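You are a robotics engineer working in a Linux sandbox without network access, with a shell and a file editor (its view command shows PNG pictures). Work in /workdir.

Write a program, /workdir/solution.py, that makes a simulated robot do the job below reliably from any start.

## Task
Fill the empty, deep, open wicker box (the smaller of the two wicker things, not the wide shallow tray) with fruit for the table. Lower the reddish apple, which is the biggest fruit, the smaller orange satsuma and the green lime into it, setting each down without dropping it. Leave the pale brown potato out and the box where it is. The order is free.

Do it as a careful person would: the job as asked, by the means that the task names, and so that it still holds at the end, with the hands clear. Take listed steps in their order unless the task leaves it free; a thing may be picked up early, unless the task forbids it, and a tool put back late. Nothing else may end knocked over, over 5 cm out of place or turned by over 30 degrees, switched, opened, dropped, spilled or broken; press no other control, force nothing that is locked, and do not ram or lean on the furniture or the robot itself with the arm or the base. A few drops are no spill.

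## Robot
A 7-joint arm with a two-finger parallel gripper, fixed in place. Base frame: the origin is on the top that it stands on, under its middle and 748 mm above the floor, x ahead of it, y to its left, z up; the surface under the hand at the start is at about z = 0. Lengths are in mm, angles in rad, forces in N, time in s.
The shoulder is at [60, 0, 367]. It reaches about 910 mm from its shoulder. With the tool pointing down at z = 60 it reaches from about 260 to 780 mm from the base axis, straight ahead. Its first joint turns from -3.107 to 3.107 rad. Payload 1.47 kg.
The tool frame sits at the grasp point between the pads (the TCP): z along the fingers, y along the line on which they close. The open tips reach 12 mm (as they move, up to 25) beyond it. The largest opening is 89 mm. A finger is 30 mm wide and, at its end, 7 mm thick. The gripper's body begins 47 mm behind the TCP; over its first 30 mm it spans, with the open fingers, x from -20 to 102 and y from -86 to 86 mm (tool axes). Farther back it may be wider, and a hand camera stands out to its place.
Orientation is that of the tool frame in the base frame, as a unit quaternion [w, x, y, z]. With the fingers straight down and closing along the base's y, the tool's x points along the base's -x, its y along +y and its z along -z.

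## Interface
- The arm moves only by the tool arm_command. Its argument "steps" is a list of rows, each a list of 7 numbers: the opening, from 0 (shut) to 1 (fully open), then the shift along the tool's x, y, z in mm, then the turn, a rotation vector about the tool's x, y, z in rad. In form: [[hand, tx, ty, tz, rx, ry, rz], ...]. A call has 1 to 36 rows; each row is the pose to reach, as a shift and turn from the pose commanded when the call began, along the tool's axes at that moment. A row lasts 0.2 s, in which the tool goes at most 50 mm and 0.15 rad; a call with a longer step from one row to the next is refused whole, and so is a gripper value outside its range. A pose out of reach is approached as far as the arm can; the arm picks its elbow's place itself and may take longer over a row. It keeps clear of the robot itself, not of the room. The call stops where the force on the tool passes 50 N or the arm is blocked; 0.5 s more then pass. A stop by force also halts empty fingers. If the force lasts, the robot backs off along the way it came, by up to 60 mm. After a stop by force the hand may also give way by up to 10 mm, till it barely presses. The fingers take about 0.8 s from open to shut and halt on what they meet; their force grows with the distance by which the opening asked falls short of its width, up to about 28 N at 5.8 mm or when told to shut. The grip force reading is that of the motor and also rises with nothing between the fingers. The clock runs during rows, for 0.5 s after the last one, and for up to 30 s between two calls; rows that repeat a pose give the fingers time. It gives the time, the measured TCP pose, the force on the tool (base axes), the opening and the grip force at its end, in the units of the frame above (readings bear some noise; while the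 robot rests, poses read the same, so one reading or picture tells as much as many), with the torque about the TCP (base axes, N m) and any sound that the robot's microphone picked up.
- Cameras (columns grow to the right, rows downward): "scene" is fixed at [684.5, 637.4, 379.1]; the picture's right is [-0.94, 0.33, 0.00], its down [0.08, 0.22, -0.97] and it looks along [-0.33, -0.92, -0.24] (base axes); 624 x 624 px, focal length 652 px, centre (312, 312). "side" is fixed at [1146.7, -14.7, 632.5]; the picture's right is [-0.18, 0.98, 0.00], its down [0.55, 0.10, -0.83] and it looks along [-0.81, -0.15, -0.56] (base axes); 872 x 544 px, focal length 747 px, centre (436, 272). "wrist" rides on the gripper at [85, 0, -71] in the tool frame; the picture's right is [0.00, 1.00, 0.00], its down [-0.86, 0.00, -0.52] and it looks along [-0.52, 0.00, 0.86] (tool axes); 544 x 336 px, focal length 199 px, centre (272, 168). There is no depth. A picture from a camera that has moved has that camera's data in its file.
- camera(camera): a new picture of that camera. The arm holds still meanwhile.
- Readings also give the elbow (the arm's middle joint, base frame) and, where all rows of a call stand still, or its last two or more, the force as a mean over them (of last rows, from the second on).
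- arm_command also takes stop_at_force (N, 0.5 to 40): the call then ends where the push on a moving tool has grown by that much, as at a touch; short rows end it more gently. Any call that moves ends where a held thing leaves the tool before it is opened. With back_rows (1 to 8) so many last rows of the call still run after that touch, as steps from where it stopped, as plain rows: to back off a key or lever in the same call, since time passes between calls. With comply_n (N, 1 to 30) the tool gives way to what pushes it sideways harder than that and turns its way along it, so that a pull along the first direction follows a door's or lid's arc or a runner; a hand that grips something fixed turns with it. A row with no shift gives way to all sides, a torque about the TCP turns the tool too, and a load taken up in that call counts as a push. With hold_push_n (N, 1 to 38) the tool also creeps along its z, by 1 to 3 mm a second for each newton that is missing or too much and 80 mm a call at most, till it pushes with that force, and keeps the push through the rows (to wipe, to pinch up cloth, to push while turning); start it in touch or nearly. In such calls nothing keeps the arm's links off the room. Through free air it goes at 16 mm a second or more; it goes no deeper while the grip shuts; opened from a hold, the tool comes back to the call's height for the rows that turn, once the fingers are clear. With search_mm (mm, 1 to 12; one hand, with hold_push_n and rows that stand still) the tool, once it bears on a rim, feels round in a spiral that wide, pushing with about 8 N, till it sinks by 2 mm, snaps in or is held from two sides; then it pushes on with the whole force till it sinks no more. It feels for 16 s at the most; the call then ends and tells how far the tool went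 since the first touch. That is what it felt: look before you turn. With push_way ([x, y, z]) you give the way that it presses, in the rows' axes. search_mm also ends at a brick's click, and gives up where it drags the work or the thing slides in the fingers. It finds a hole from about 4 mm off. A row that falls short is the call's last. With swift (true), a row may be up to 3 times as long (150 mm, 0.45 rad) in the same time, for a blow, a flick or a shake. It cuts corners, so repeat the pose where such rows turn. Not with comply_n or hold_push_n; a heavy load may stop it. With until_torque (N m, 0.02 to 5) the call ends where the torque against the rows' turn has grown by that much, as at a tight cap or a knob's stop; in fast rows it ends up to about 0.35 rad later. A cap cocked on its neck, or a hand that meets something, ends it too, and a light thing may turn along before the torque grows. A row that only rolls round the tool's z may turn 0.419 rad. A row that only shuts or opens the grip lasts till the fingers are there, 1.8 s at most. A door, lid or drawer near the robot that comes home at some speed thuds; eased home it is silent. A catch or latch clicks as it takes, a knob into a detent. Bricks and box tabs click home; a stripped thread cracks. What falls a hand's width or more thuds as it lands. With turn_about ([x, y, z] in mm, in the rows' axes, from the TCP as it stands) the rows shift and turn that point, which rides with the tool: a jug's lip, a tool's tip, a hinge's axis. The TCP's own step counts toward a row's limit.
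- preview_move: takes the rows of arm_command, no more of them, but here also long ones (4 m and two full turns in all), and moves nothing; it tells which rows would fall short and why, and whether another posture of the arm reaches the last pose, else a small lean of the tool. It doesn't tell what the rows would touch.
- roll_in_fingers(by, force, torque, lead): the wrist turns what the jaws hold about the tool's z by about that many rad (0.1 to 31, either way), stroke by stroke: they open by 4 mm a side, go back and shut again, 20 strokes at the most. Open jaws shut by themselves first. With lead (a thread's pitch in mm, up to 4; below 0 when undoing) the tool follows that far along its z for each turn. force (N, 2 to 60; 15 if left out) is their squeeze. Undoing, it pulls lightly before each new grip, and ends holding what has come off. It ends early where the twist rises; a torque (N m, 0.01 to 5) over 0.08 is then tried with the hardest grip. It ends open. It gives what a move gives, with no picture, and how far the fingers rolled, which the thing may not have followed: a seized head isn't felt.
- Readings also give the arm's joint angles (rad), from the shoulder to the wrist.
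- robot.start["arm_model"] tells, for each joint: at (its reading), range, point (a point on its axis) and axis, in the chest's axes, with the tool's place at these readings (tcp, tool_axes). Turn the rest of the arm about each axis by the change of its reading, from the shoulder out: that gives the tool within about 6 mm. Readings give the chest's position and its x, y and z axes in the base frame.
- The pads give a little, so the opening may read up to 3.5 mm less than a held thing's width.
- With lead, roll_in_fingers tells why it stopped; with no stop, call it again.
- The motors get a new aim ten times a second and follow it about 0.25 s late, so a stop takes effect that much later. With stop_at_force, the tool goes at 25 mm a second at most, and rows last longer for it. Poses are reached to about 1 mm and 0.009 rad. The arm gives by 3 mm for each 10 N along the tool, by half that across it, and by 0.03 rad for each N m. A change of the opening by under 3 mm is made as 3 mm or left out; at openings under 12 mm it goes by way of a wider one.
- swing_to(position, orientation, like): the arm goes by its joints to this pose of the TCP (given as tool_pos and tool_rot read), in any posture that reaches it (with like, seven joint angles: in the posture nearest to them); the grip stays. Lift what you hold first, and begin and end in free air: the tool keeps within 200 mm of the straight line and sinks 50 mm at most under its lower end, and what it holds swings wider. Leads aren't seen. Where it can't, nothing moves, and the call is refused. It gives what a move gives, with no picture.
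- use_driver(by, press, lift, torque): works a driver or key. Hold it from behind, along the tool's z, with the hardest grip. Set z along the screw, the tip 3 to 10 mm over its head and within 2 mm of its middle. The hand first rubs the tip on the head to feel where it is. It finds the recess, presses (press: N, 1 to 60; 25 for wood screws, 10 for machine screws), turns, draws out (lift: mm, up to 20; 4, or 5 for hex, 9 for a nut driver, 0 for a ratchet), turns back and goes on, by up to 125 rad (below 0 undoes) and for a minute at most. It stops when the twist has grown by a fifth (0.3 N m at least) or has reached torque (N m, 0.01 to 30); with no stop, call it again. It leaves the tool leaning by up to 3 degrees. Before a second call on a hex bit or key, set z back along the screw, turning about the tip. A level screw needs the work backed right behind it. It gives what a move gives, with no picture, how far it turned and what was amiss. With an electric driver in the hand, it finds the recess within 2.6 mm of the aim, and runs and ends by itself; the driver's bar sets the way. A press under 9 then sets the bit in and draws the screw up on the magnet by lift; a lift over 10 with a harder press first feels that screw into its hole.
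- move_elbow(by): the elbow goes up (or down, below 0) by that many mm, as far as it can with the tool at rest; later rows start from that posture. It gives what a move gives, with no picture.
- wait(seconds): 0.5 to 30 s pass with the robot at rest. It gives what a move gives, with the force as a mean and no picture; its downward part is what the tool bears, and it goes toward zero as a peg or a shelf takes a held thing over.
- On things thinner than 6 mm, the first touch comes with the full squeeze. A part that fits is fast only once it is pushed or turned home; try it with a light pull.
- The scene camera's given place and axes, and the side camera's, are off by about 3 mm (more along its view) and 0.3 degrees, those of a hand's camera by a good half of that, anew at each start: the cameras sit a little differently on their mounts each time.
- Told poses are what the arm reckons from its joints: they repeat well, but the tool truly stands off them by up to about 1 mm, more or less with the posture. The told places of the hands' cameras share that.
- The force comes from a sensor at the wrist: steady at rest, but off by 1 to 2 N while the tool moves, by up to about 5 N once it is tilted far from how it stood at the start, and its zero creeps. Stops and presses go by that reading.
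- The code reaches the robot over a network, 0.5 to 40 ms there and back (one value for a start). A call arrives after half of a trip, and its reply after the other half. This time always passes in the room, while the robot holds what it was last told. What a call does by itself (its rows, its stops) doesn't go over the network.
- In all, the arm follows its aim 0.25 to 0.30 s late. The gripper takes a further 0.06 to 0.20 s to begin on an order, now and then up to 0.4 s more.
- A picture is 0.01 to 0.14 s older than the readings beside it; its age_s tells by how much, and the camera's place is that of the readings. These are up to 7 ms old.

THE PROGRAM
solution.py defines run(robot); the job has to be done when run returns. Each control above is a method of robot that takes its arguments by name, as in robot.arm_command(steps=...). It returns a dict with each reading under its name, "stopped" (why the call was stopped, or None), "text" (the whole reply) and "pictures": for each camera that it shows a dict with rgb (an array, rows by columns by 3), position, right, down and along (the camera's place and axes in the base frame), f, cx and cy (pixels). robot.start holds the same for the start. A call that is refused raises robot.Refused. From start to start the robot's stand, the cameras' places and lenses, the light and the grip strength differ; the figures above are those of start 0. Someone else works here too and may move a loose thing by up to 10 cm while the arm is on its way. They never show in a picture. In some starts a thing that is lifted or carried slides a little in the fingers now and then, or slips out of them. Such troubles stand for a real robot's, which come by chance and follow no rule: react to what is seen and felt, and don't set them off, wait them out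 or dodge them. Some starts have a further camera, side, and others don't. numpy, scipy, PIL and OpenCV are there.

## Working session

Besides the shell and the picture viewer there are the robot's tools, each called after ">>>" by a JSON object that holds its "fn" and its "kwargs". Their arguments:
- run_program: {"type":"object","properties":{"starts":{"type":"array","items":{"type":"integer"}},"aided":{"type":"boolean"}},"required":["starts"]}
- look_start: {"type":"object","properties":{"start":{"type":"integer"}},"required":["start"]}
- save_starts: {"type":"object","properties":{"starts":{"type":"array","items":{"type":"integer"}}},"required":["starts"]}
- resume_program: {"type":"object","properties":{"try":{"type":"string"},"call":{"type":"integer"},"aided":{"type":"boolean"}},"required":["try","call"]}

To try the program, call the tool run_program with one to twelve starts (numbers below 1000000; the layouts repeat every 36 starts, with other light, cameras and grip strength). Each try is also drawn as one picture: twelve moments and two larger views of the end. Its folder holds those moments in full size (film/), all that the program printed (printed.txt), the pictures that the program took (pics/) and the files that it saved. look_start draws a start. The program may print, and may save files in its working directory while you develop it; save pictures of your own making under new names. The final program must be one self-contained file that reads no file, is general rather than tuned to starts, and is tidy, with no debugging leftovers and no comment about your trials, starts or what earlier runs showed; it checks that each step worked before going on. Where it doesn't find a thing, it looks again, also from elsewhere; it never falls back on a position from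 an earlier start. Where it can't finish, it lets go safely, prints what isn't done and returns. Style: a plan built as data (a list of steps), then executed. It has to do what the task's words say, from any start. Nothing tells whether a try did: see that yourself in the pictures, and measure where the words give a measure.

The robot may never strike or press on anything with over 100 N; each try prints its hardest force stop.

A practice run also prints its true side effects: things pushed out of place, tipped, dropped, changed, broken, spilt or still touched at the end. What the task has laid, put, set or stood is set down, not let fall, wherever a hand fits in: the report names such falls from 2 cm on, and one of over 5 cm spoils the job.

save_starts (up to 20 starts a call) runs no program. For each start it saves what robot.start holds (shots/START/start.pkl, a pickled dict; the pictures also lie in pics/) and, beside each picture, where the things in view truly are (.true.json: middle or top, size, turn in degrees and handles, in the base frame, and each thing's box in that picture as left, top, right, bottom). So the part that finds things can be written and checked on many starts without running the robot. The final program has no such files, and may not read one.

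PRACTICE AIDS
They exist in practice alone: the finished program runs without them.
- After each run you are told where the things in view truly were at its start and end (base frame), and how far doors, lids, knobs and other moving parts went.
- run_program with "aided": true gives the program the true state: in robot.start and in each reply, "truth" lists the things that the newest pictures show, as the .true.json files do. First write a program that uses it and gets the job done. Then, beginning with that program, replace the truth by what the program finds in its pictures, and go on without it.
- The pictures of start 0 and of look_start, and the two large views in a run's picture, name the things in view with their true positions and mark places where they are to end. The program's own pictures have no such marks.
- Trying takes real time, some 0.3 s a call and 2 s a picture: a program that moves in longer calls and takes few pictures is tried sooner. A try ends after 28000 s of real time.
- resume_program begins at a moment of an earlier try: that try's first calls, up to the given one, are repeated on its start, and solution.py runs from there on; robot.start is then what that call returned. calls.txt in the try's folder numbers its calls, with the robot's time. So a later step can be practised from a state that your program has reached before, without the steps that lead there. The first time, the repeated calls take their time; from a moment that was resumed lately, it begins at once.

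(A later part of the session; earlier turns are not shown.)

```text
go [ 727. -209.  181.] err [-0.5 -0.2  0.4] 0.005 None [0.1, 0.2, -0.2] 79.7 [2.105, -1.096, -2.08, 1.431, -1.051, 0.883, 0.185] []
MOVED apple [728.0, -209.0, 146.0] [728.0, -209.0, 47.0] 84.6 [726.2, -209.1, 181.0]
PUT apple [728.0, -209.0, 47.0] [ 728. -209.   46.]
go [ 666. -201.  225.] err [ 0.  -0.4 -0.7] 0.005 None [-0.2, -0.3, 0.2] 88.3 [2.089, -0.648, -2.251, 1.866, -1.302, 0.681, 1.363] []

start 7: the program ran to its end; ended at 85 s after 65 calls; force stops 0; side effects: none; picture: runs/006_start7/film.png
truly, at the start (base frame, mm): apple middle [495.0, 0.0, 31.0], turned -135.0 degrees; napkin basket middle [622.0, -297.0, 56.0], turned -133.0 degrees; satsuma middle [355.0, -71.0, 22.0], turned -135.0 degrees; lime middle [296.0, -226.0, 22.0], turned -135.0 degrees
truly, at the end (base frame, mm): apple middle [658.0, -281.0, 47.0], turned -175.0 degrees; napkin basket middle [622.0, -297.0, 56.0], turned -133.0 degrees; satsuma middle [607.0, -339.0, 38.0], turned -137.0 degrees; lime middle [592.0, -278.0, 38.0], turned -140.0 degrees; woven tray middle [552.0, -332.0, 31.0], turned -135.0 degrees; coaster middle [481.0, -424.0, 52.0], turned -128.0 degrees; coaster middle [480.0, -425.0, 44.0], turned -133.0 degrees; coaster middle [480.0, -425.0, 36.0], turned -134.0 degrees; coaster middle [483.0, -422.0, 28.0], turned -132.0 degrees; coaster middle [482.0, -423.0, 20.0], turned -133.0 degrees; coaster middle [482.0, -423.0, 12.0], turned -130.0 degrees; pepper pot middle [834.0, -438.0, 39.0], turned -135.0 degrees; salt pot middle [884.0, -389.0, 39.0], turned -135.0 degrees
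 0.654, 0.864] []
HELD rim_satsuma [0.3 1.4 8.9] 53.2 25.9 [-0.2, -0.1, -0.3] 5
go [ 608. -336.   39.] err [-0.5  0.4  7. ] 0.008 stopped in row 28: the force on the tool changed by as much as was asked; the commanded pose now lies on the row's line, as far along as the tool got [-0.2, -0.4, 0.4] 53.2 [0.058, 1.066, -0.635, 1.6, 0.454, 0.497, 0.866] []
DOWN [607.0, -340.0, 139.0] [ 607. -339.   38.]
go [ 607. -336.  176.] err [ 0.1 -0.9  0.6] 0.002 None [-0.5, 0.1, 0.2] 61.9 [0.15, 0.82, -0.775, 1.648, 0.351, 0.707, 0.871] []
MOVED satsuma [607.0, -340.0, 139.0] [607.0, -339.0, 38.0] 57.2 [607.5, -336.8, 176.6]
PUT satsuma [607.0, -339.0, 38.0] [ 607. -339.   38.]
go [ 595. -272.  225.] err [ 0.   0.2 -0.8] 0.002 None [-1.2, 0.1, -0.2] 88.8 [0.183, 0.408, -0.625, 2.161, 0.182, 0.141, 0.237] []
go [495.   0. 211.] err [-0.1  0.2  0.4] 0.005 None [-0.4, 0.0, -0.1] 88.8 [-0.058, -0.042, 0.014, 2.531, 0.487, 0.464, -1.168] []
go [494.  -1. 105.] err [ 0.6 -0.2  0.5] 0.006 None [-0.3, 0.3, 0.0] 88.8 [-0.108, 0.291, 0.136, 2.487, 0.932, 0.199, -1.58] []
go [494.  -1.  35.] err [-0.9  0.9 -1.2] 0.004 None [-0.4, 0.0, -0.3] 88.8 [-0.288, 0.574, 0.358, 2.353, 1.306, 0.012, -2.007] []
go [493.  -1. 190.] err [-0.6  0.1 -0.7] 0.001 None [-0.5, 0.6, -1.8] 71.7 [-0.019, 0.014, -0.016, 2.543, 0.557, 0.405, -1.23] []
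HELD lifted_apple [-0.   0.5  4.5] 71.7 27.3 [-0.5, 0.6, -1.8] 0
go [ 656. -280.  190.] err [1.1 0.1 1.1] 0.002 None [-0.8, 0.2, -1.2] 71.7 [-0.225, 0.635, -0.286, 1.669, 0.522, 0.628, -0.822] []
HELD over_apple [-0.  -0.1  4.3] 71.7 27.5 [-0.8, 0.2, -1.2] 0
go [ 655. -280.  151.] err [-1.1 -0.2 -0.6] 0.002 None [-0.8, 0.4, -1.4] 71.7 [-0.253, 0.702, -0.244, 1.681, 0.56, 0.55, -0.866] []
HELD rim_apple [0.3 0.5 4.3] 71.7 27.7 [-0.8, 0.4, -1.4] 0
go [ 655. -280.   43.] err [ 1.1 -0.1  7.9] 0.001 stopped in row 27: the force on the tool changed by as much as was asked; the commanded pose now lies on the row's line, as far along as the tool got [-0.3, 0.3, -0.1] 71.7 [-0.326, 0.916, -0.136, 1.611, 0.628, 0.391, -0.949] []
DOWN [656.0, -281.0, 146.0] [ 657. -280.   46.]
go [ 657. -280.  180.] err [-0.9  0.6  0.1] 0.002 None [-1.0, 0.2, -0.1] 80.4 [-0.255, 0.646, -0.248, 1.677, 0.506, 0.599, -0.82] []
MOVED apple [656.0, -281.0, 146.0] [658.0, -281.0, 47.0] 83.1 [655.7, -279.8, 180.6]
PUT apple [658.0, -281.0, 47.0] [ 657. -280.   46.]
go [ 595. -272.  225.] err [0.6 0.2 0.1] 0.003 None [-1.2, 0.1, -0.4] 88.5 [0.311, 0.454, -0.735, 2.143, 0.442, 0.162, 0.038] []

start 8: the program ran to its end; ended at 89 s after 65 calls; force stops 0; side effects: none; picture: runs/006_start8/film.png
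truly, at the start (base frame, mm): apple middle [530.0, 35.0, 31.0], turned -135.0 degrees; napkin basket middle [658.0, -262.0, 56.0], turned -133.0 degrees; satsuma middle [391.0, -36.0, 22.0], turned -135.0 degrees; lime middle [332.0, -191.0, 22.0], turned -135.0 degrees; potato middle [170.0, -212.0, 24.0], turned -135.0 degrees; coaster middle [516.0, -389.0, 52.0], turned -128.0 degrees; coaster middle [515.0, -390.0, 44.0], turned -133.0 degrees; coaster middle [516.0, -390.0, 36.0], turned -134.0 degrees; coaster middle [518.0, -387.0, 28.0], turned -132.0 degrees; woven tray middle [587.0, -297.0, 31.0], turned -135.0 degrees; coaster middle [517.0, -388.0, 20.0], turned -133.0 degrees
truly, at the end (base frame, mm): apple middle [693.0, -245.0, 47.0], turned -179.0 degrees; napkin basket middle [658.0, -262.0, 56.0], turned -133.0 degrees; satsuma middle [644.0, -305.0, 38.0], turned -142.0 degrees; lime middle [627.0, -243.0, 38.0], turned -148.0 degrees; woven tray middle [587.0, -297.0, 31.0], turned -135.0 degrees; coaster middle [516.0, -389.0, 52.0], turned -128.0 degrees; coaster middle [515.0, -390.0, 44.0], turned -133.0 degrees; coaster middle [516.0, -390.0, 36.0], turned -134.0 degrees; coaster middle [518.0, -387.0, 28.0], turned -132.0 degrees; coaster middle [517.0, -388.0, 20.0], turned -133.0 degrees; coaster middle [517.0, -388.0, 12.0], turned -130.0 degrees; pepper pot middle [870.0, -403.0, 39.0], turned -135.0 degrees; salt pot middle [919.0, -353.0, 39.0], turned -135.0 degrees
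1.553, 0.304, 0.709, 0.997] []
HELD rim_satsuma [-0.2  0.3  7.7] 52.8 21.2 [-0.1, 0.3, -0.7] 6
go [ 644. -303.   38.] err [1.  0.1 7.7] 0.004 stopped in row 28: the force on the tool changed by as much as was asked; the commanded pose now lies on the row's line, as far along as the tool got [0.4, 0.0, 0.4] 52.8 [0.07, 1.098, -0.6, 1.494, 0.358, 0.562, 1.018] []
DOWN [643.0, -305.0, 139.0] [ 643. -304.   38.]
go [ 644. -303.  175.] err [0.8 0.4 0.2] 0.002 None [0.1, -0.3, -0.1] 60.8 [0.141, 0.852, -0.705, 1.538, 0.274, 0.768, 0.998] []
MOVED satsuma [643.0, -305.0, 139.0] [644.0, -305.0, 38.0] 60.5 [644.6, -302.7, 175.6]
PUT satsuma [644.0, -305.0, 38.0] [ 643. -304.   38.]
go [ 631. -237.  225.] err [-1.   0.6 -0.3] 0.006 None [0.1, 0.1, 0.0] 88.4 [0.232, 0.456, -0.613, 2.082, 0.063, 0.185, 0.421] []
go [530.  35. 211.] err [-0.4 -1.   1.3] 0.006 None [0.2, 0.0, 0.2] 88.8 [-0.147, 0.065, 0.171, 2.403, 0.447, 0.485, -1.124] []
go [529.  34. 105.] err [ 0.4  0.8 -0.7] 0.005 None [-0.2, 0.4, 0.1] 88.8 [-0.188, 0.374, 0.267, 2.398, 0.648, 0.18, -1.34] []
go [529.  34.  35.] err [ 0.8  0.1 -0. ] 0.005 None [0.2, 0.3, 0.5] 88.4 [-0.293, 0.625, 0.384, 2.33, 0.696, -0.01, -1.461] []
go [530.  34. 190.] err [-1.2 -0.9  0. ] 0.005 None [0.2, 0.2, -1.4] 72.0 [-0.157, 0.115, 0.19, 2.421, 0.48, 0.415, -1.161] []
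HELD lifted_apple [-0.4 -0.2  4.1] 72.0 22.7 [0.2, 0.2, -1.4] 0
go [ 692. -245.  190.] err [ 0.2 -0.6 -0.2] 0.004 None [-0.1, 0.2, -1.2] 72.0 [-0.255, 0.677, -0.171, 1.588, 0.384, 0.621, -0.654] []
HELD over_apple [-0.3  0.2  4.9] 72.0 22.3 [-0.1, 0.2, -1.2] 0
go [ 692. -245.  151.] err [ 1.2  0.9 -0.5] 0.006 None [0.1, 0.2, -1.7] 72.0 [-0.267, 0.744, -0.143, 1.599, 0.407, 0.539, -0.682] []
HELD rim_apple [-0.  -0.1  4. ] 72.0 22.6 [0.1, 0.2, -1.7] 0
go [ 692. -245.   43.] err [0.4 0.  7.9] 0.006 stopped in row 27: the force on the tool changed by as much as was asked; the commanded pose now lies on the row's line, as far along as the tool got [0.0, -0.2, -0.1] 72.0 [-0.318, 0.953, -0.068, 1.545, 0.445, 0.377, -0.742] []
DOWN [694.0, -244.0, 147.0] [ 693. -245.   46.]
go [ 692. -245.  181.] err [-1.6  0.  -0.4] 0.002 None [-0.1, -0.1, 0.1] 80.9 [-0.274, 0.684, -0.145, 1.602, 0.37, 0.593, -0.651] []
MOVED apple [694.0, -244.0, 147.0] [693.0, -245.0, 47.0] 86.7 [690.5, -245.0, 180.8]
PUT apple [693.0, -245.0, 47.0] [ 693. -245.   46.]
go [ 631. -237.  225.] err [-0.3 -0.3 -0.1] 0.005 None [0.2, -0.3, -0.2] 88.8 [0.325, 0.49, -0.695, 2.072, 0.274, 0.199, 0.26] []

start 9: the program ran to its end; ended at 88 s after 65 calls; force stops 0; side effects: none; picture: runs/006_start9/film.png
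truly, at the start (base frame, mm): apple middle [566.0, 71.0, 31.0], turned -135.0 degrees; napkin basket middle [693.0, -226.0, 56.0], turned -133.0 degrees; satsuma middle [426.0, 0.0, 22.0], turned -135.0 degrees; lime middle [367.0, -156.0, 22.0], turned -135.0 degrees; potato middle [205.0, -177.0, 24.0], turned -135.0 degrees; coaster middle [552.0, -354.0, 52.0], turned -128.0 degrees
truly, at the end (base frame, mm): apple middle [728.0, -209.0, 47.0], turned 177.0 degrees; napkin basket middle [693.0, -226.0, 56.0], turned -133.0 degrees; satsuma middle [678.0, -268.0, 38.0], turned -148.0 degrees; lime middle [662.0, -207.0, 38.0], turned -154.0 degrees; woven tray middle [622.0, -262.0, 31.0], turned -135.0 degrees; coaster middle [552.0, -354.0, 52.0], turned -128.0 degrees; coaster middle [551.0, -355.0, 44.0], turned -133.0 degrees; coaster middle [551.0, -354.0, 36.0], turned -134.0 degrees; coaster middle [554.0, -351.0, 28.0], turned -132.0 degrees; coaster middle [553.0, -352.0, 20.0], turned -133.0 degrees; coaster middle [553.0, -352.0, 12.0], turned -130.0 degrees; pepper pot middle [905.0, -368.0, 39.0], turned -135.0 degrees; salt pot middle [955.0, -318.0, 39.0], turned -135.0 degrees
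7, 1.772] []
HELD rim_satsuma [0.3 0.9 7.9] 52.5 24.7 [0.0, 0.1, -0.6] 6
go [ 679. -265.   38.] err [-0.7  0.2  7.1] 0.005 stopped in row 27: the force on the tool changed by as much as was asked; the commanded pose now lies on the row's line, as far along as the tool got [-0.4, -0.6, 0.3] 52.5 [2.374, -1.176, -2.459, 1.304, -1.222, 0.993, 1.847] []
DOWN [678.0, -269.0, 138.0] [ 678. -268.   38.]
go [ 678. -265.  175.] err [0.4 0.  0. ] 0.004 None [-0.3, 0.0, 0.0] 61.2 [2.3, -0.967, -2.318, 1.353, -1.107, 1.171, 1.744] []
MOVED satsuma [678.0, -269.0, 138.0] [678.0, -268.0, 38.0] 58.9 [678.3, -264.7, 174.9]
PUT satsuma [678.0, -268.0, 38.0] [ 678. -268.   38.]
go [ 666. -201.  225.] err [-0.5  0.8  0.4] 0.01 None [0.1, 0.1, -0.2] 88.7 [2.037, -0.688, -2.171, 1.866, -1.358, 0.733, 1.372] []
go [566.  71. 211.] err [ 1.   0.9 -0.4] 0.007 None [0.2, 0.4, -0.1] 88.7 [1.887, -0.915, -1.707, 2.19, -1.042, 0.803, -0.065] []
go [565.  70. 105.] err [ 0.9 -0.3 -0. ] 0.005 None [-0.2, 0.0, 0.0] 88.7 [2.053, -1.009, -2.012, 2.169, -1.285, 0.618, 0.035] []
go [565.  70.  35.] err [ 0.1 -0.3 -0.4] 0.004 None [-0.2, 0.1, 0.0] 88.7 [2.166, -1.126, -2.19, 2.093, -1.478, 0.527, 0.134] []
go [565.  70. 190.] err [-1.   0.4  0.5] 0.006 None [-0.2, 0.6, -1.2] 71.9 [1.902, -0.918, -1.765, 2.21, -1.089, 0.749, -0.052] []
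HELD lifted_apple [-0.3  0.1  3.6] 71.9 25.3 [-0.2, 0.6, -1.2] 0
go [ 727. -209.  190.] err [ 1.2  0.6 -1.6] 0.006 None [-0.6, 0.3, -1.6] 71.9 [2.119, -1.077, -2.093, 1.419, -1.012, 0.892, 0.164] []
HELD over_apple [-0.2  0.4  4.6] 71.9 25.5 [-0.6, 0.3, -1.6] 0
go [ 727. -209.  151.] err [-0.1  0.3  0.3] 0.006 None [-0.2, 0.3, -1.6] 71.9 [2.135, -1.122, -2.14, 1.429, -1.065, 0.833, 0.202] []
HELD rim_apple [-0.8  0.5  4.2] 71.9 25.5 [-0.2, 0.3, -1.6] 0
go [ 727. -209.   43.] err [0.2 0.  7.6] 0.003 stopped in row 28: the force on the tool changed by as much as was asked; the commanded pose now lies on the row's line, as far along as the tool got [0.0, 0.3, 0.2] 71.9 [2.197, -1.3, -2.244, 1.353, -1.169, 0.707, 0.227] []
DOWN [727.0, -209.0, 147.0] [ 728. -209.   46.]
go [ 727. -209.  180.] err [-0.4 -0.9 -0.3] 0.006 None [-0.2, 0.2, -0.3] 79.5 [2.107, -1.101, -2.079, 1.422, -1.045, 0.892, 0.176] []
MOVED apple [727.0, -209.0, 147.0] [728.0, -209.0, 47.0] 85.5 [726.4, -209.7, 180.2]
PUT apple [728.0, -209.0, 47.0] [ 728. -209.   46.]
go [ 666. -201.  225.] err [0.4 0.7 0.3] 0.004 None [-0.1, 0.1, -0.2] 88.7 [2.093, -0.648, -2.248, 1.864, -1.304, 0.691, 1.367] []

start 12: the program ran to its end; ended at 84 s after 65 calls; force stops 0; side effects: none; picture: runs/006_start12/film.png
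truly, at the start (base frame, mm): apple middle [566.0, 71.0, 31.0], turned -135.0 degrees; napkin basket middle [693.0, -226.0, 56.0], turned -133.0 degrees; satsuma middle [426.0, 0.0, 22.0], turned -135.0 degrees; lime middle [367.0, -156.0, 22.0], turned -135.0 degrees; potato middle [205.0, -177.0, 24.0], turned -135.0 degrees; coaster middle [552.0, -354.0, 52.0], turned -128.0 degrees; coaster middle [551.0, -355.0, 44.0], turned -133.0 degrees
truly, at the end (base frame, mm): apple middle [728.0, -209.0, 47.0], turned 177.0 degrees; napkin basket middle [693.0, -226.0, 56.0], turned -133.0 degrees; satsuma middle [679.0, -269.0, 38.0], turned -148.0 degrees; lime middle [662.0, -208.0, 38.0], turned -154.0 degrees; woven tray middle [622.0, -262.0, 31.0], turned -135.0 degrees; coaster middle [552.0, -354.0, 52.0], turned -128.0 degrees; coaster middle [551.0, -355.0, 44.0], turned -133.0 degrees; coaster middle [551.0, -354.0, 36.0], turned -134.0 degrees; coaster middle [554.0, -351.0, 28.0], turned -132.0 degrees; coaster middle [553.0, -352.0, 20.0], turned -133.0 degrees; coaster middle [553.0, -352.0, 12.0], turned -130.0 degrees; pepper pot middle [905.0, -368.0, 39.0], turned -135.0 degrees; salt pot middle [955.0, -318.0, 39.0], turned -135.0 degrees
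1, 1.098, 1.758] []
HELD rim_satsuma [1.5 0.5 8.1] 52.9 26.3 [0.6, 0.4, -0.6] 6
go [ 679. -264.   37.] err [-0.  -0.3  7.3] 0.006 stopped in row 28: the force on the tool changed by as much as was asked; the commanded pose now lies on the row's line, as far along as the tool got [0.6, -0.5, -0.2] 52.9 [2.398, -1.168, -2.492, 1.297, -1.194, 0.981, 1.843] []
DOWN [679.0, -268.0, 138.0] [ 678. -268.   38.]
go [ 679. -264.  174.] err [-1.3 -0.1 -0.6] 0.002 None [0.2, 0.2, -0.4] 61.6 [2.314, -0.948, -2.351, 1.368, -1.086, 1.145, 1.747] []
MOVED satsuma [679.0, -268.0, 138.0] [679.0, -269.0, 38.0] 56.3 [677.4, -264.2, 173.6]
PUT satsuma [679.0, -269.0, 38.0] [ 678. -268.   38.]
go [ 666. -201.  225.] err [0.1 0.3 1.2] 0.002 None [0.6, 0.1, 0.0] 88.3 [2.073, -0.658, -2.224, 1.862, -1.311, 0.703, 1.363] []
go [566.  71. 211.] err [0.5 0.4 0.2] 0.001 None [0.3, 0.0, 0.5] 88.3 [1.883, -0.892, -1.716, 2.197, -1.016, 0.78, -0.087] []
go [565.  70. 105.] err [-0.7 -0.4 -1.1] 0.002 None [0.0, -0.3, 0.2] 88.3 [2.063, -0.983, -2.037, 2.18, -1.272, 0.583, 0.035] []
go [565.  70.  35.] err [0.5 0.2 0.9] 0.003 None [0.0, -0.7, 0.1] 88.3 [2.18, -1.103, -2.208, 2.094, -1.454, 0.501, 0.129] []
go [566.  70. 190.] err [ 0.7 -0.8 -0.5] 0.008 None [0.0, 0.2, -1.3] 71.6 [1.913, -0.908, -1.778, 2.199, -1.054, 0.744, -0.082] []
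HELD lifted_apple [-1.6  1.   5.3] 71.6 27.4 [0.0, 0.2, -1.3] 1
go [ 727. -209.  190.] err [-0.2  0.3  1. ] 0.006 None [0.4, -0.2, -1.1] 71.6 [2.121, -1.054, -2.11, 1.435, -0.997, 0.874, 0.171] []
HELD over_apple [-0.   1.1  5.3] 71.6 27.8 [0.4, -0.2, -1.1] 0
go [ 726. -208.  152.] err [ 0.  -0.4 -0.9] 0.006 None [0.0, -0.2, -1.3] 71.6 [2.135, -1.115, -2.154, 1.435, -1.042, 0.812, 0.188] []
HELD rim_apple [0.3 1.5 4.9] 71.6 27.0 [0.0, -0.2, -1.3] 1
go [ 726. -208.   44.] err [0.3 0.2 7.4] 0.005 stopped in row 27: the force on the tool changed by as much as was asked; the commanded pose now lies on the row's line, as far along as the tool got [-0.4, 0.5, 0.5] 71.6 [2.203, -1.286, -2.265, 1.365, -1.161, 0.682, 0.23] []
DOWN [728.0, -210.0, 146.0] [ 728. -209.   46.]
go [ 726. -208.  181.] err [-0.3 -0.3  0. ] 0.001 None [0.2, -0.2, 0.3] 79.7 [2.112, -1.084, -2.096, 1.435, -1.031, 0.876, 0.183] []
MOVED apple [728.0, -210.0, 146.0] [728.0, -209.0, 47.0] 81.9 [725.6, -208.1, 181.1]
PUT apple [728.0, -209.0, 47.0] [ 728. -209.   46.]
go [ 666. -201.  225.] err [ 0.1 -0.7  0.3] 0.007 None [0.6, -0.4, 0.1] 88.3 [2.105, -0.634, -2.274, 1.868, -1.286, 0.665, 1.356] []

start 13: the program ran to its end; ended at 83 s after 65 calls; force stops 0; side effects: none; picture: runs/006_start13/film.png
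truly, at the start (base frame, mm): apple middle [495.0, 0.0, 31.0], turned -135.0 degrees; napkin basket middle [622.0, -297.0, 56.0], turned -133.0 degrees; satsuma middle [355.0, -71.0, 22.0], turned -135.0 degrees; lime middle [296.0, -227.0, 22.0], turned -135.0 degrees; coaster middle [481.0, -424.0, 52.0], turned -128.0 degrees; coaster middle [480.0, -425.0, 44.0], turned -133.0 degrees; coaster middle [480.0, -425.0, 36.0], turned -134.0 degrees; woven tray middle [552.0, -332.0, 31.0], turned -135.0 degrees; coaster middle [483.0, -422.0, 28.0], turned -132.0 degrees; coaster middle [482.0, -423.0, 20.0], turned -133.0 degrees; coaster middle [482.0, -423.0, 12.0], turned -130.0 degrees
truly, at the end (base frame, mm): apple middle [657.0, -281.0, 47.0], turned -175.0 degrees; napkin basket middle [622.0, -297.0, 56.0], turned -133.0 degrees; satsuma middle [607.0, -340.0, 38.0], turned -137.0 degrees; lime middle [591.0, -278.0, 38.0], turned -140.0 degrees; woven tray middle [552.0, -332.0, 31.0], turned -135.0 degrees; coaster middle [481.0, -424.0, 52.0], turned -128.0 degrees; coaster middle [480.0, -425.0, 44.0], turned -133.0 degrees; coaster middle [480.0, -425.0, 36.0], turned -134.0 degrees; coaster middle [483.0, -422.0, 28.0], turned -132.0 degrees; coaster middle [482.0, -423.0, 20.0], turned -133.0 degrees; coaster middle [482.0, -423.0, 12.0], turned -130.0 degrees; pepper pot middle [834.0, -438.0, 39.0], turned -135.0 degrees; salt pot middle [884.0, -389.0, 39.0], turned -135.0 degrees
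655, 0.379, 0.653, 0.873] []
HELD rim_satsuma [0.6 0.5 8.9] 53.2 20.1 [0.2, 0.0, -0.8] 5
go [ 608. -336.   38.] err [ 0.5 -1.2  7.4] 0.003 stopped in row 28: the force on the tool changed by as much as was asked; the commanded pose now lies on the row's line, as far along as the tool got [0.1, -0.1, 0.1] 53.2 [0.044, 1.066, -0.623, 1.593, 0.443, 0.497, 0.874] []
DOWN [607.0, -340.0, 139.0] [ 607. -339.   38.]
go [ 607. -337.  175.] err [0.9 0.9 0.2] 0.002 None [-0.3, -0.1, 0.2] 62.0 [0.143, 0.815, -0.763, 1.651, 0.339, 0.698, 0.878] []
MOVED satsuma [607.0, -340.0, 139.0] [607.0, -340.0, 38.0] 55.8 [608.3, -336.1, 175.6]
PUT satsuma [607.0, -340.0, 38.0] [ 607. -339.   38.]
go [ 595. -272.  225.] err [-0.1  0.  -1.1] 0.006 None [-0.1, -0.7, 0.3] 88.8 [0.183, 0.408, -0.625, 2.162, 0.157, 0.138, 0.26] []
go [495.   0. 211.] err [-0.3  0.2  1. ] 0.004 None [0.0, 0.3, 0.6] 88.8 [-0.068, -0.044, 0.021, 2.531, 0.494, 0.468, -1.169] []
go [494.  -1. 105.] err [ 0.6 -0.6 -0. ] 0.004 None [0.0, -0.1, 0.2] 88.8 [-0.113, 0.293, 0.14, 2.487, 0.932, 0.197, -1.59] []
go [494.  -1.  35.] err [-0.6 -0.9 -0.2] 0.004 None [-0.2, 0.0, -0.1] 88.8 [-0.291, 0.572, 0.36, 2.353, 1.314, 0.009, -2.018] []
go [493.  -1. 190.] err [-0.1 -0.5  0.1] 0.006 None [0.0, 0.0, -1.5] 72.0 [-0.01, 0.012, -0.024, 2.545, 0.55, 0.401, -1.22] []
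HELD lifted_apple [2.1 0.1 5. ] 72.0 20.2 [0.0, 0.0, -1.5] 0
go [ 656. -280.  190.] err [-0.4  0.2 -1.2] 0.004 None [-0.2, 0.2, -1.8] 72.0 [-0.244, 0.63, -0.262, 1.681, 0.508, 0.611, -0.819] []
HELD over_apple [ 2.4 -0.   4.8] 72.0 19.6 [-0.2, 0.2, -1.8] 0
go [ 653. -280.  150.] err [-0.3  0.1 -0.6] 0.005 None [-0.5, 0.0, -1.2] 72.0 [-0.272, 0.695, -0.222, 1.686, 0.545, 0.548, -0.859] []
HELD rim_apple [2.  0.9 4.5] 72.0 19.6 [-0.5, 0.0, -1.2] 0
go [ 653. -280.   42.] err [ 0.1 -0.3  8.1] 0.003 stopped in row 27: the force on the tool changed by as much as was asked; the commanded pose now lies on the row's line, as far along as the tool got [-0.3, 0.0, -1.3] 72.0 [-0.325, 0.909, -0.14, 1.623, 0.642, 0.393, -0.967] []
DOWN [656.0, -281.0, 146.0] [ 657. -280.   46.]
go [ 653. -280.  180.] err [0.6 0.7 0.3] 0.003 None [-0.9, -0.1, 0.3] 80.9 [-0.251, 0.641, -0.253, 1.684, 0.515, 0.602, -0.831] []
MOVED apple [656.0, -281.0, 146.0] [657.0, -281.0, 47.0] 81.3 [653.7, -279.8, 180.7]
PUT apple [657.0, -281.0, 47.0] [ 657. -280.   46.]
go [ 595. -272.  225.] err [-0.5 -0.2 -0.7] 0.007 None [-0.2, 0.0, 0.0] 88.8 [0.312, 0.454, -0.735, 2.15, 0.454, 0.154, 0.026] []

start 14: the program ran to its end; ended at 85 s after 65 calls; force stops 0; side effects: none; picture: runs/006_start14/film.png
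truly, at the start (base frame, mm): apple middle [530.0, 35.0, 31.0], turned -135.0 degrees; napkin basket middle [658.0, -262.0, 56.0], turned -133.0 degrees; satsuma middle [391.0, -36.0, 22.0], turned -135.0 degrees; lime middle [332.0, -191.0, 22.0], turned -135.0 degrees
truly, at the end (base frame, mm): apple middle [693.0, -246.0, 47.0], turned -179.0 degrees; napkin basket middle [658.0, -262.0, 56.0], turned -133.0 degrees; satsuma middle [643.0, -304.0, 38.0], turned -142.0 degrees; lime middle [627.0, -244.0, 38.0], turned -147.0 degrees; woven tray middle [587.0, -297.0, 31.0], turned -135.0 degrees; coaster middle [516.0, -389.0, 52.0], turned -128.0 degrees; coaster middle [515.0, -390.0, 44.0], turned -133.0 degrees; coaster middle [516.0, -390.0, 36.0], turned -134.0 degrees; coaster middle [518.0, -387.0, 28.0], turned -132.0 degrees; coaster middle [517.0, -388.0, 20.0], turned -133.0 degrees; coaster middle [517.0, -388.0, 12.0], turned -130.0 degrees; pepper pot middle [870.0, -403.0, 39.0], turned -135.0 degrees; salt pot middle [919.0, -353.0, 39.0], turned -135.0 degrees
689, 1.557, 0.298, 0.705, 0.998] []
HELD rim_satsuma [0.7 0.1 8.3] 53.2 27.8 [-0.5, 0.1, -0.7] 6
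go [ 643. -301.   38.] err [0.7 0.1 7.8] 0.003 stopped in row 27: the force on the tool changed by as much as was asked; the commanded pose now lies on the row's line, as far along as the tool got [-0.3, -0.1, 0.4] 53.2 [0.068, 1.091, -0.595, 1.496, 0.351, 0.565, 1.019] []
DOWN [643.0, -305.0, 138.0] [ 643. -304.   38.]
go [ 643. -301.  176.] err [0.4 0.3 0.8] 0.003 None [0.1, 0.1, 0.0] 61.6 [0.147, 0.841, -0.703, 1.552, 0.267, 0.759, 1.004] []
MOVED satsuma [643.0, -305.0, 138.0] [643.0, -304.0, 38.0] 56.6 [643.5, -300.5, 176.4]
PUT satsuma [643.0, -304.0, 38.0] [ 643. -304.   38.]
go [ 631. -237.  225.] err [ 0.3  0.1 -0.7] 0.01 None [0.0, 0.0, 0.0] 88.8 [0.236, 0.463, -0.616, 2.07, 0.052, 0.201, 0.436] []
go [530.  35. 211.] err [-0.7  0.2  1.4] 0.004 None [-0.3, 0.6, 0.1] 88.8 [-0.15, 0.061, 0.18, 2.41, 0.452, 0.475, -1.124] []
go [529.  34. 105.] err [ 0.2  0.3 -0.3] 0.006 None [0.0, 0.6, 0.0] 88.8 [-0.201, 0.374, 0.278, 2.398, 0.66, 0.178, -1.36] []
go [529.  34.  35.] err [ 0.  -0.1  0.2] 0.005 None [-0.1, 0.2, -0.2] 88.8 [-0.298, 0.625, 0.387, 2.328, 0.705, -0.003, -1.477] []
go [529.  34. 190.] err [ 0.2  0.9 -0.3] 0.008 None [0.5, 0.9, -1.1] 71.6 [-0.147, 0.119, 0.185, 2.416, 0.461, 0.415, -1.138] []
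HELD lifted_apple [-0.1 -0.4  4.9] 71.6 27.4 [0.5, 0.9, -1.1] 1
go [ 692. -245.  190.] err [-0.7 -1.2 -2. ] 0.006 None [0.3, 0.3, -1.4] 71.6 [-0.258, 0.679, -0.171, 1.592, 0.398, 0.62, -0.67] []
HELD over_apple [ 0.4 -0.4  5.4] 71.6 27.4 [0.3, 0.3, -1.4] 0
go [ 691. -246.  152.] err [ 0.4  0.7 -0.6] 0.002 None [0.0, 0.1, -1.5] 71.6 [-0.264, 0.744, -0.152, 1.597, 0.412, 0.55, -0.686] []
HELD rim_apple [0.6 0.1 4.3] 71.6 27.7 [0.0, 0.1, -1.5] 0
go [ 691. -246.   44.] err [ 0.2 -0.4  7.6] 0.007 stopped in row 27: the force on the tool changed by as much as was asked; the commanded pose now lies on the row's line, as far along as the tool got [-0.4, 0.4, -1.6] 71.6 [-0.311, 0.953, -0.079, 1.539, 0.452, 0.391, -0.737] []
DOWN [693.0, -245.0, 147.0] [ 693. -245.   46.]
go [ 691. -246.  181.] err [-0.5  0.2 -0.6] 0.003 None [-0.1, 0.2, -0.2] 79.6 [-0.269, 0.688, -0.152, 1.6, 0.374, 0.597, -0.656] []
MOVED apple [693.0, -245.0, 147.0] [693.0, -246.0, 47.0] 82.7 [690.3, -245.9, 180.4]
PUT apple [693.0, -246.0, 47.0] [ 693. -245.   46.]
go [ 631. -237.  225.] err [-0.2 -0.3  0.6] 0.003 None [-0.2, 0.1, -0.3] 88.4 [0.335, 0.496, -0.707, 2.07, 0.279, 0.201, 0.26] []

start 15: the program ran to its end; ended at 89 s after 65 calls; force stops 0; side effects: none; picture: runs/006_start15/film.png
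truly, at the start (base frame, mm): apple middle [566.0, 71.0, 31.0], turned -135.0 degrees; napkin basket middle [693.0, -226.0, 56.0], turned -133.0 degrees; satsuma middle [426.0, 0.0, 22.0], turned -135.0 degrees; lime middle [367.0, -156.0, 22.0], turned -135.0 degrees
truly, at the end (base frame, mm): apple middle [729.0, -210.0, 47.0], turned 177.0 degrees; napkin basket middle [693.0, -226.0, 56.0], turned -133.0 degrees; satsuma middle [679.0, -269.0, 38.0], turned -148.0 degrees; lime middle [662.0, -207.0, 38.0], turned -154.0 degrees; woven tray middle [622.0, -262.0, 31.0], turned -135.0 degrees; coaster middle [552.0, -354.0, 52.0], turned -128.0 degrees; coaster middle [551.0, -355.0, 44.0], turned -133.0 degrees; coaster middle [551.0, -354.0, 36.0], turned -134.0 degrees; coaster middle [554.0, -351.0, 28.0], turned -132.0 degrees; coaster middle [553.0, -352.0, 20.0], turned -133.0 degrees; coaster middle [553.0, -352.0, 12.0], turned -130.0 degrees; pepper pot middle [905.0, -368.0, 39.0], turned -135.0 degrees; salt pot middle [955.0, -318.0, 39.0], turned -135.0 degrees
1.363, -1.138, 1.121, 1.773] []
HELD rim_satsuma [1.5 0.6 7.6] 53.2 25.4 [0.3, 0.1, -0.5] 6
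go [ 679. -264.   37.] err [ 0.4 -0.8  7. ] 0.005 stopped in row 27: the force on the tool changed by as much as was asked; the commanded pose now lies on the row's line, as far along as the tool got [0.3, 0.5, 0.4] 53.2 [2.377, -1.187, -2.452, 1.29, -1.23, 1.004, 1.848] []
DOWN [678.0, -268.0, 138.0] [ 678. -268.   38.]
go [ 678. -265.  174.] err [-0.4 -0.3 -0.1] 0.002 None [-0.4, -0.4, 0.2] 61.6 [2.292, -0.969, -2.311, 1.361, -1.119, 1.168, 1.749] []
MOVED satsuma [678.0, -268.0, 138.0] [679.0, -269.0, 38.0] 60.4 [677.8, -264.9, 173.6]
PUT satsuma [679.0, -269.0, 38.0] [ 678. -268.   38.]
go [ 666. -201.  225.] err [ 0.8 -0.3  0.4] 0.006 None [0.6, -0.1, -0.1] 88.9 [2.037, -0.7, -2.164, 1.855, -1.354, 0.75, 1.368] []
go [566.  71. 211.] err [1.1 0.8 0.5] 0.006 None [0.0, 0.0, 0.2] 88.9 [1.88, -0.92, -1.703, 2.194, -1.051, 0.801, -0.061] []
go [565.  70. 105.] err [ 0.5 -0.1  1.1] 0.008 None [0.2, 0.7, 0.1] 88.9 [2.042, -1.018, -2.007, 2.173, -1.288, 0.616, 0.031] []
go [565.  70.  35.] err [-0.5 -0.2 -0.2] 0.006 None [0.1, 0.3, 0.8] 88.9 [2.162, -1.127, -2.183, 2.093, -1.477, 0.538, 0.131] []
go [564.  70. 190.] err [-0.2 -0.4 -0.3] 0.009 None [0.2, 0.0, -1.4] 71.8 [1.899, -0.923, -1.765, 2.213, -1.094, 0.747, -0.044] []
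HELD lifted_apple [0.1 1.2 3.9] 71.8 27.6 [0.2, 0.0, -1.4] 1
go [ 727. -209.  190.] err [ 1.2  0.7 -2.4] 0.009 None [0.3, 0.2, -1.7] 71.8 [2.119, -1.082, -2.089, 1.414, -1.014, 0.899, 0.162] []
HELD over_apple [0.  0.5 3.8] 71.8 27.8 [0.3, 0.2, -1.7] 0
go [ 727. -209.  150.] err [-0.2  0.6  1. ] 0.006 None [0.0, 0.2, -1.1] 71.8 [2.129, -1.124, -2.136, 1.435, -1.07, 0.827, 0.204] []
HELD rim_apple [0.6 0.9 3.4] 71.8 27.8 [0.0, 0.2, -1.1] 1
go [ 727. -209.   42.] err [1.  0.1 7.9] 0.004 stopped in row 28: the force on the tool changed by as much as was asked; the commanded pose now lies on the row's line, as far along as the tool got [0.6, 0.1, 0.4] 71.8 [2.199, -1.304, -2.243, 1.347, -1.175, 0.71, 0.229] []
DOWN [728.0, -209.0, 148.0] [ 728. -209.   46.]
go [ 727. -209.  180.] err [-0.8  0.  -0.2] 0.004 None [-0.2, 0.1, 0.0] 80.5 [2.108, -1.101, -2.079, 1.426, -1.051, 0.892, 0.188] []
MOVED apple [728.0, -209.0, 148.0] [729.0, -210.0, 47.0] 87.3 [726.3, -208.9, 179.7]
PUT apple [729.0, -210.0, 47.0] [ 728. -209.   46.]
go [ 666. -201.  225.] err [ 0.3 -0.4  0.5] 0.008 None [0.2, 0.3, 0.2] 88.9 [2.082, -0.649, -2.243, 1.866, -1.304, 0.682, 1.36] []

start 16: the program ran to its end; ended at 85 s after 65 calls; force stops 0; side effects: none; picture: runs/006_start16/film.png
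truly, at the start (base frame, mm): apple middle [495.0, 0.0, 31.0], turned -135.0 degrees; napkin basket middle [622.0, -297.0, 56.0], turned -133.0 degrees; satsuma middle [355.0, -71.0, 22.0], turned -135.0 degrees; lime middle [296.0, -227.0, 22.0], turned -135.0 degrees; potato middle [134.0, -247.0, 24.0], turned -135.0 degrees; coaster middle [481.0, -424.0, 52.0], turned -128.0 degrees; coaster middle [480.0, -425.0, 44.0], turned -133.0 degrees; coaster middle [480.0, -425.0, 36.0], turned -134.0 degrees; coaster middle [483.0, -422.0, 28.0], turned -132.0 degrees; coaster middle [482.0, -423.0, 20.0], turned -133.0 degrees
truly, at the end (base frame, mm): apple middle [657.0, -280.0, 47.0], turned -175.0 degrees; napkin basket middle [622.0, -297.0, 56.0], turned -133.0 degrees; satsuma middle [607.0, -340.0, 38.0], turned -137.0 degrees; lime middle [592.0, -278.0, 38.0], turned -141.0 degrees; woven tray middle [552.0, -332.0, 31.0], turned -135.0 degrees; coaster middle [481.0, -424.0, 52.0], turned -128.0 degrees; coaster middle [480.0, -425.0, 44.0], turned -133.0 degrees; coaster middle [480.0, -425.0, 36.0], turned -134.0 degrees; coaster middle [483.0, -422.0, 28.0], turned -132.0 degrees; coaster middle [482.0, -423.0, 20.0], turned -133.0 degrees; coaster middle [482.0, -423.0, 12.0], turned -130.0 degrees; pepper pot middle [834.0, -438.0, 39.0], turned -135.0 degrees; salt pot middle [884.0, -389.0, 39.0], turned -135.0 degrees
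8, 0.646, 0.873] []
HELD rim_satsuma [0.5 1.4 8.3] 52.6 26.5 [0.2, 0.2, -0.9] 5
go [ 608. -336.   39.] err [-0.3 -0.9  6.8] 0.007 stopped in row 28: the force on the tool changed by as much as was asked; the commanded pose now lies on the row's line, as far along as the tool got [0.3, 0.0, 0.6] 52.6 [0.049, 1.068, -0.628, 1.59, 0.438, 0.508, 0.887] []
DOWN [607.0, -340.0, 140.0] [ 607. -339.   38.]
go [ 608. -336.  175.] err [-1.   0.3  0. ] 0.004 None [-0.1, 0.3, -0.6] 60.5 [0.143, 0.813, -0.761, 1.658, 0.339, 0.693, 0.876] []
MOVED satsuma [607.0, -340.0, 140.0] [607.0, -340.0, 38.0] 57.2 [607.4, -336.0, 175.3]
PUT satsuma [607.0, -340.0, 38.0] [ 607. -339.   38.]
go [ 595. -272.  225.] err [ 0.5 -0.1  0.4] 0.004 None [0.0, 0.2, 0.3] 88.9 [0.178, 0.405, -0.621, 2.159, 0.157, 0.143, 0.255] []
go [495.   0. 211.] err [-0.4  0.3 -0.3] 0.008 None [0.2, 0.1, -0.2] 88.9 [-0.075, -0.04, 0.031, 2.534, 0.506, 0.459, -1.183] []
go [494.  -1. 105.] err [1.  0.1 0.7] 0.005 None [0.5, 0.3, 0.1] 88.9 [-0.115, 0.291, 0.143, 2.489, 0.923, 0.197, -1.574] []
go [494.  -1.  35.] err [-0.1 -0.3 -0.2] 0.003 None [0.3, -0.3, -0.2] 88.9 [-0.333, 0.579, 0.398, 2.363, 1.239, -0.009, -1.957] []
go [493.  -1. 190.] err [-0.9 -0.2 -1.1] 0.004 None [0.0, 0.2, -1.9] 71.8 [-0.056, 0.014, 0.019, 2.545, 0.553, 0.403, -1.232] []
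HELD lifted_apple [ 0.9 -0.2  4.4] 71.8 27.3 [0.0, 0.2, -1.9] 0
go [ 656. -280.  190.] err [0.2 0.2 0.7] 0.008 None [-0.1, 0.4, -1.6] 71.8 [-0.239, 0.627, -0.265, 1.681, 0.506, 0.611, -0.813] []
HELD over_apple [ 0.9 -0.   4.2] 71.8 27.7 [-0.1, 0.4, -1.6] 0
go [ 655. -280.  150.] err [-0.8  0.5  0.1] 0.006 None [0.4, 0.1, -1.6] 71.8 [-0.271, 0.696, -0.223, 1.686, 0.541, 0.545, -0.862] []
HELD rim_apple [ 0.8 -0.7  4.8] 71.8 27.6 [0.4, 0.1, -1.6] 0
go [ 655. -280.   42.] err [ 1.  -0.5  8.1] 0.004 stopped in row 28: the force on the tool changed by as much as was asked; the commanded pose now lies on the row's line, as far along as the tool got [0.3, -0.2, -0.1] 71.8 [-0.339, 0.913, -0.122, 1.616, 0.607, 0.386, -0.934] []
DOWN [656.0, -279.0, 146.0] [ 657. -280.   46.]
go [ 655. -280.  181.] err [ 0.1 -0.1 -0.3] 0.004 None [0.1, -0.1, -0.3] 80.3 [-0.272, 0.642, -0.229, 1.679, 0.489, 0.599, -0.817] []
MOVED apple [656.0, -279.0, 146.0] [657.0, -280.0, 47.0] 83.3 [655.0, -280.1, 180.3]
PUT apple [657.0, -280.0, 47.0] [ 657. -280.   46.]
go [ 595. -272.  225.] err [ 0.2 -0.8  0.5] 0.008 None [0.3, 0.1, -0.2] 88.9 [0.293, 0.445, -0.721, 2.145, 0.417, 0.164, 0.059] []

start 17: the program ran to its end; ended at 84 s after 65 calls; force stops 0; side effects: none; picture: runs/006_start17/film.png
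truly, at the start (base frame, mm): apple middle [530.0, 35.0, 31.0], turned -135.0 degrees; napkin basket middle [658.0, -262.0, 56.0], turned -133.0 degrees; satsuma middle [391.0, -36.0, 22.0], turned -135.0 degrees; lime middle [332.0, -191.0, 22.0], turned -135.0 degrees
truly, at the end (base frame, mm): apple middle [694.0, -245.0, 47.0], turned -179.0 degrees; napkin basket middle [658.0, -262.0, 56.0], turned -133.0 degrees; satsuma middle [643.0, -304.0, 38.0], turned -143.0 degrees; lime middle [628.0, -243.0, 38.0], turned -149.0 degrees; woven tray middle [587.0, -297.0, 31.0], turned -135.0 degrees; coaster middle [516.0, -389.0, 52.0], turned -128.0 degrees; coaster middle [515.0, -390.0, 44.0], turned -133.0 degrees; coaster middle [516.0, -390.0, 36.0], turned -134.0 degrees; coaster middle [518.0, -387.0, 28.0], turned -132.0 degrees; coaster middle [517.0, -388.0, 20.0], turned -133.0 degrees; coaster middle [517.0, -388.0, 12.0], turned -130.0 degrees; pepper pot middle [870.0, -403.0, 39.0], turned -135.0 degrees; salt pot middle [919.0, -353.0, 39.0], turned -135.0 degrees
 0.695, 1.014] []
HELD rim_satsuma [-0.3 -0.4  7.8] 52.7 25.8 [-0.1, 0.4, -0.8] 6
go [ 643. -302.   38.] err [ 0.3 -0.   7.2] 0.005 stopped in row 27: the force on the tool changed by as much as was asked; the commanded pose now lies on the row's line, as far along as the tool got [0.2, 0.2, 0.4] 52.7 [0.054, 1.084, -0.578, 1.497, 0.323, 0.562, 1.037] []
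DOWN [643.0, -304.0, 138.0] [ 643. -304.   38.]
go [ 643. -302.  175.] err [0.  0.3 0.6] 0.004 None [-0.1, 0.1, 0.4] 60.5 [0.129, 0.834, -0.682, 1.552, 0.243, 0.756, 1.018] []
MOVED satsuma [643.0, -304.0, 138.0] [643.0, -304.0, 38.0] 56.5 [643.0, -301.7, 175.7]
PUT satsuma [643.0, -304.0, 38.0] [ 643. -304.   38.]
go [ 631. -237.  225.] err [-0.3 -0.2 -0.5] 0.008 None [0.2, -0.3, -0.3] 88.4 [0.211, 0.452, -0.595, 2.079, 0.021, 0.187, 0.456] []
go [530.  35. 211.] err [-0.2  0.8  1.3] 0.009 None [0.6, -0.4, -0.4] 88.4 [-0.19, 0.063, 0.22, 2.409, 0.452, 0.475, -1.117] []
go [529.  34. 105.] err [ 0.3 -0.9 -0. ] 0.007 None [0.3, -0.6, -0.1] 88.4 [-0.225, 0.374, 0.293, 2.402, 0.604, 0.18, -1.319] []
go [529.  34.  35.] err [ 0.7  0.9 -0.5] 0.001 None [0.2, -0.4, -0.2] 88.4 [-0.312, 0.63, 0.398, 2.335, 0.644, -0.019, -1.422] []
go [530.  34. 190.] err [-0.8  0.4  0. ] 0.001 None [0.5, -0.5, -2.2] 72.0 [-0.197, 0.117, 0.236, 2.421, 0.471, 0.41, -1.148] []
HELD lifted_apple [ 0.5 -0.   4.4] 72.0 28.3 [0.5, -0.5, -2.2] 0
go [ 692. -245.  190.] err [-0.2 -0.2  0.2] 0.006 None [0.1, -0.2, -1.8] 72.0 [-0.279, 0.67, -0.138, 1.597, 0.346, 0.609, -0.637] []
HELD over_apple [ 0.5 -1.4  3.5] 72.0 27.5 [0.1, -0.2, -1.8] 0
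go [ 691. -247.  150.] err [ 0.2 -0.6  0. ] 0.004 None [0.1, -0.3, -1.9] 72.0 [-0.3, 0.745, -0.112, 1.593, 0.372, 0.541, -0.66] []
HELD rim_apple [ 0.4 -1.2  4. ] 72.0 27.5 [0.1, -0.3, -1.9] 0
go [ 691. -247.   42.] err [0.3 1.2 8.6] 0.005 stopped in row 28: the force on the tool changed by as much as was asked; the commanded pose now lies on the row's line, as far along as the tool got [0.0, -0.2, -2.1] 72.0 [-0.339, 0.955, -0.045, 1.539, 0.403, 0.382, -0.71] []
DOWN [693.0, -246.0, 146.0] [ 693. -245.   46.]
go [ 692. -246.  180.] err [-1.2  0.1  0. ] 0.003 None [0.3, -0.5, -0.2] 80.8 [-0.305, 0.686, -0.108, 1.6, 0.339, 0.59, -0.639] []
MOVED apple [693.0, -246.0, 146.0] [694.0, -245.0, 47.0] 82.3 [690.7, -246.0, 180.1]
PUT apple [694.0, -245.0, 47.0] [ 693. -245.   46.]
go [ 631. -237.  225.] err [-0.4 -0.2  0.2] 0.007 None [-0.4, -0.5, -0.1] 88.7 [0.314, 0.487, -0.686, 2.075, 0.234, 0.192, 0.297] []
```

```bash
cd /workdir; grep -E "MOVED|LOST" runs/006*/printed.txt | grep -vE ", 1[34][0-9].0\] \[" | cut -c1-200; grep -h "HELD" runs/006*/printed.txt | tr -d '[]' | awk '{n=$2; sub(/.*_/,"",n); if(!(n in mx)||$5>mx[n])mx[n]=$5; if(!(n in mn)||$5<mn[n])mn[n]=$5} END{for(n in mx)print n,mn[n],mx[n]}'; grep "^go" runs/006_start6/printed.txt | sed -E 's/err.*\] ([0-9.]+) \[([^]]*)\] \[\]/ \2/' | head -16; python3 - <<'E'
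import pickle,cv2,numpy as np
ims=[]
for s in (17,8,16,13):
    o=pickle.load(open(f'runs/006_start{s}/out.pkl','rb'))
    for e in o:
        if e['name'].startswith('survey'):
            im=e['pic']['rgb'][:,:,::-1].copy(); cv2.putText(im,str(s)+e['name'],(5,15),0,.5,(255,0,255),2); ims.append(im)
cv2.imwrite('dev/a.png',np.vstack([np.hstack(ims[i:i+3]) for i in range(0,len(ims),3)]))
E
```

```text
lime 7.9 9.8
apple 3.4 5.4
satsuma 7.2 9.3
go [489.   0. 385.]  0.106, -0.302, -0.098, 2.229, -0.03, 1.044, 0.024
go [ 467. -144.  385.]  -0.061, -0.305, -0.253, 2.222, -0.086, 1.042, 0.031
go [ 666. -201.  225.]  0.063, 0.466, -0.387, 1.962, -0.304, 0.274, 0.777
go [ 367. -156.  202.]  -0.176, -0.244, -0.309, 2.7, -0.117, 0.639, 0.019
go [ 367. -156.   92.]  -0.161, 0.169, -0.269, 2.721, 0.201, 0.229, -0.216
go [ 367. -156.   30.]  -0.344, 0.424, -0.038, 2.662, 0.382, 0.03, -0.358
go [ 366. -156.  190.]  -0.106, -0.201, -0.374, 2.698, -0.133, 0.602, 0.031
go [ 662. -207.  186.]  -0.112, 0.705, -0.288, 1.484, 0.213, 0.946, 0.297
go [ 663. -205.  146.]  -0.115, 0.771, -0.272, 1.496, 0.227, 0.876, 0.295
go [ 663. -205.   38.]  -0.143, 0.963, -0.229, 1.466, 0.262, 0.714, 0.279
go [ 663. -205.  177.]  -0.113, 0.721, -0.278, 1.484, 0.209, 0.934, 0.312
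go [ 666. -201.  225.]  0.234, 0.503, -0.553, 1.979, -0.056, 0.248, 0.599
go [426.   0. 202.]  1.187, -0.264, -1.031, 2.588, -0.819, 0.841, 2.075
go [425.   2.  92.]  1.066, 0.358, -0.887, 2.651, -0.293, 0.255, 1.792
go [425.   2.  29.]  0.843, 0.593, -0.628, 2.601, -0.178, 0.054, 1.782
go [425.   3. 190.]  1.363, -0.269, -1.21, 2.594, -0.88, 0.826, 2.135
```

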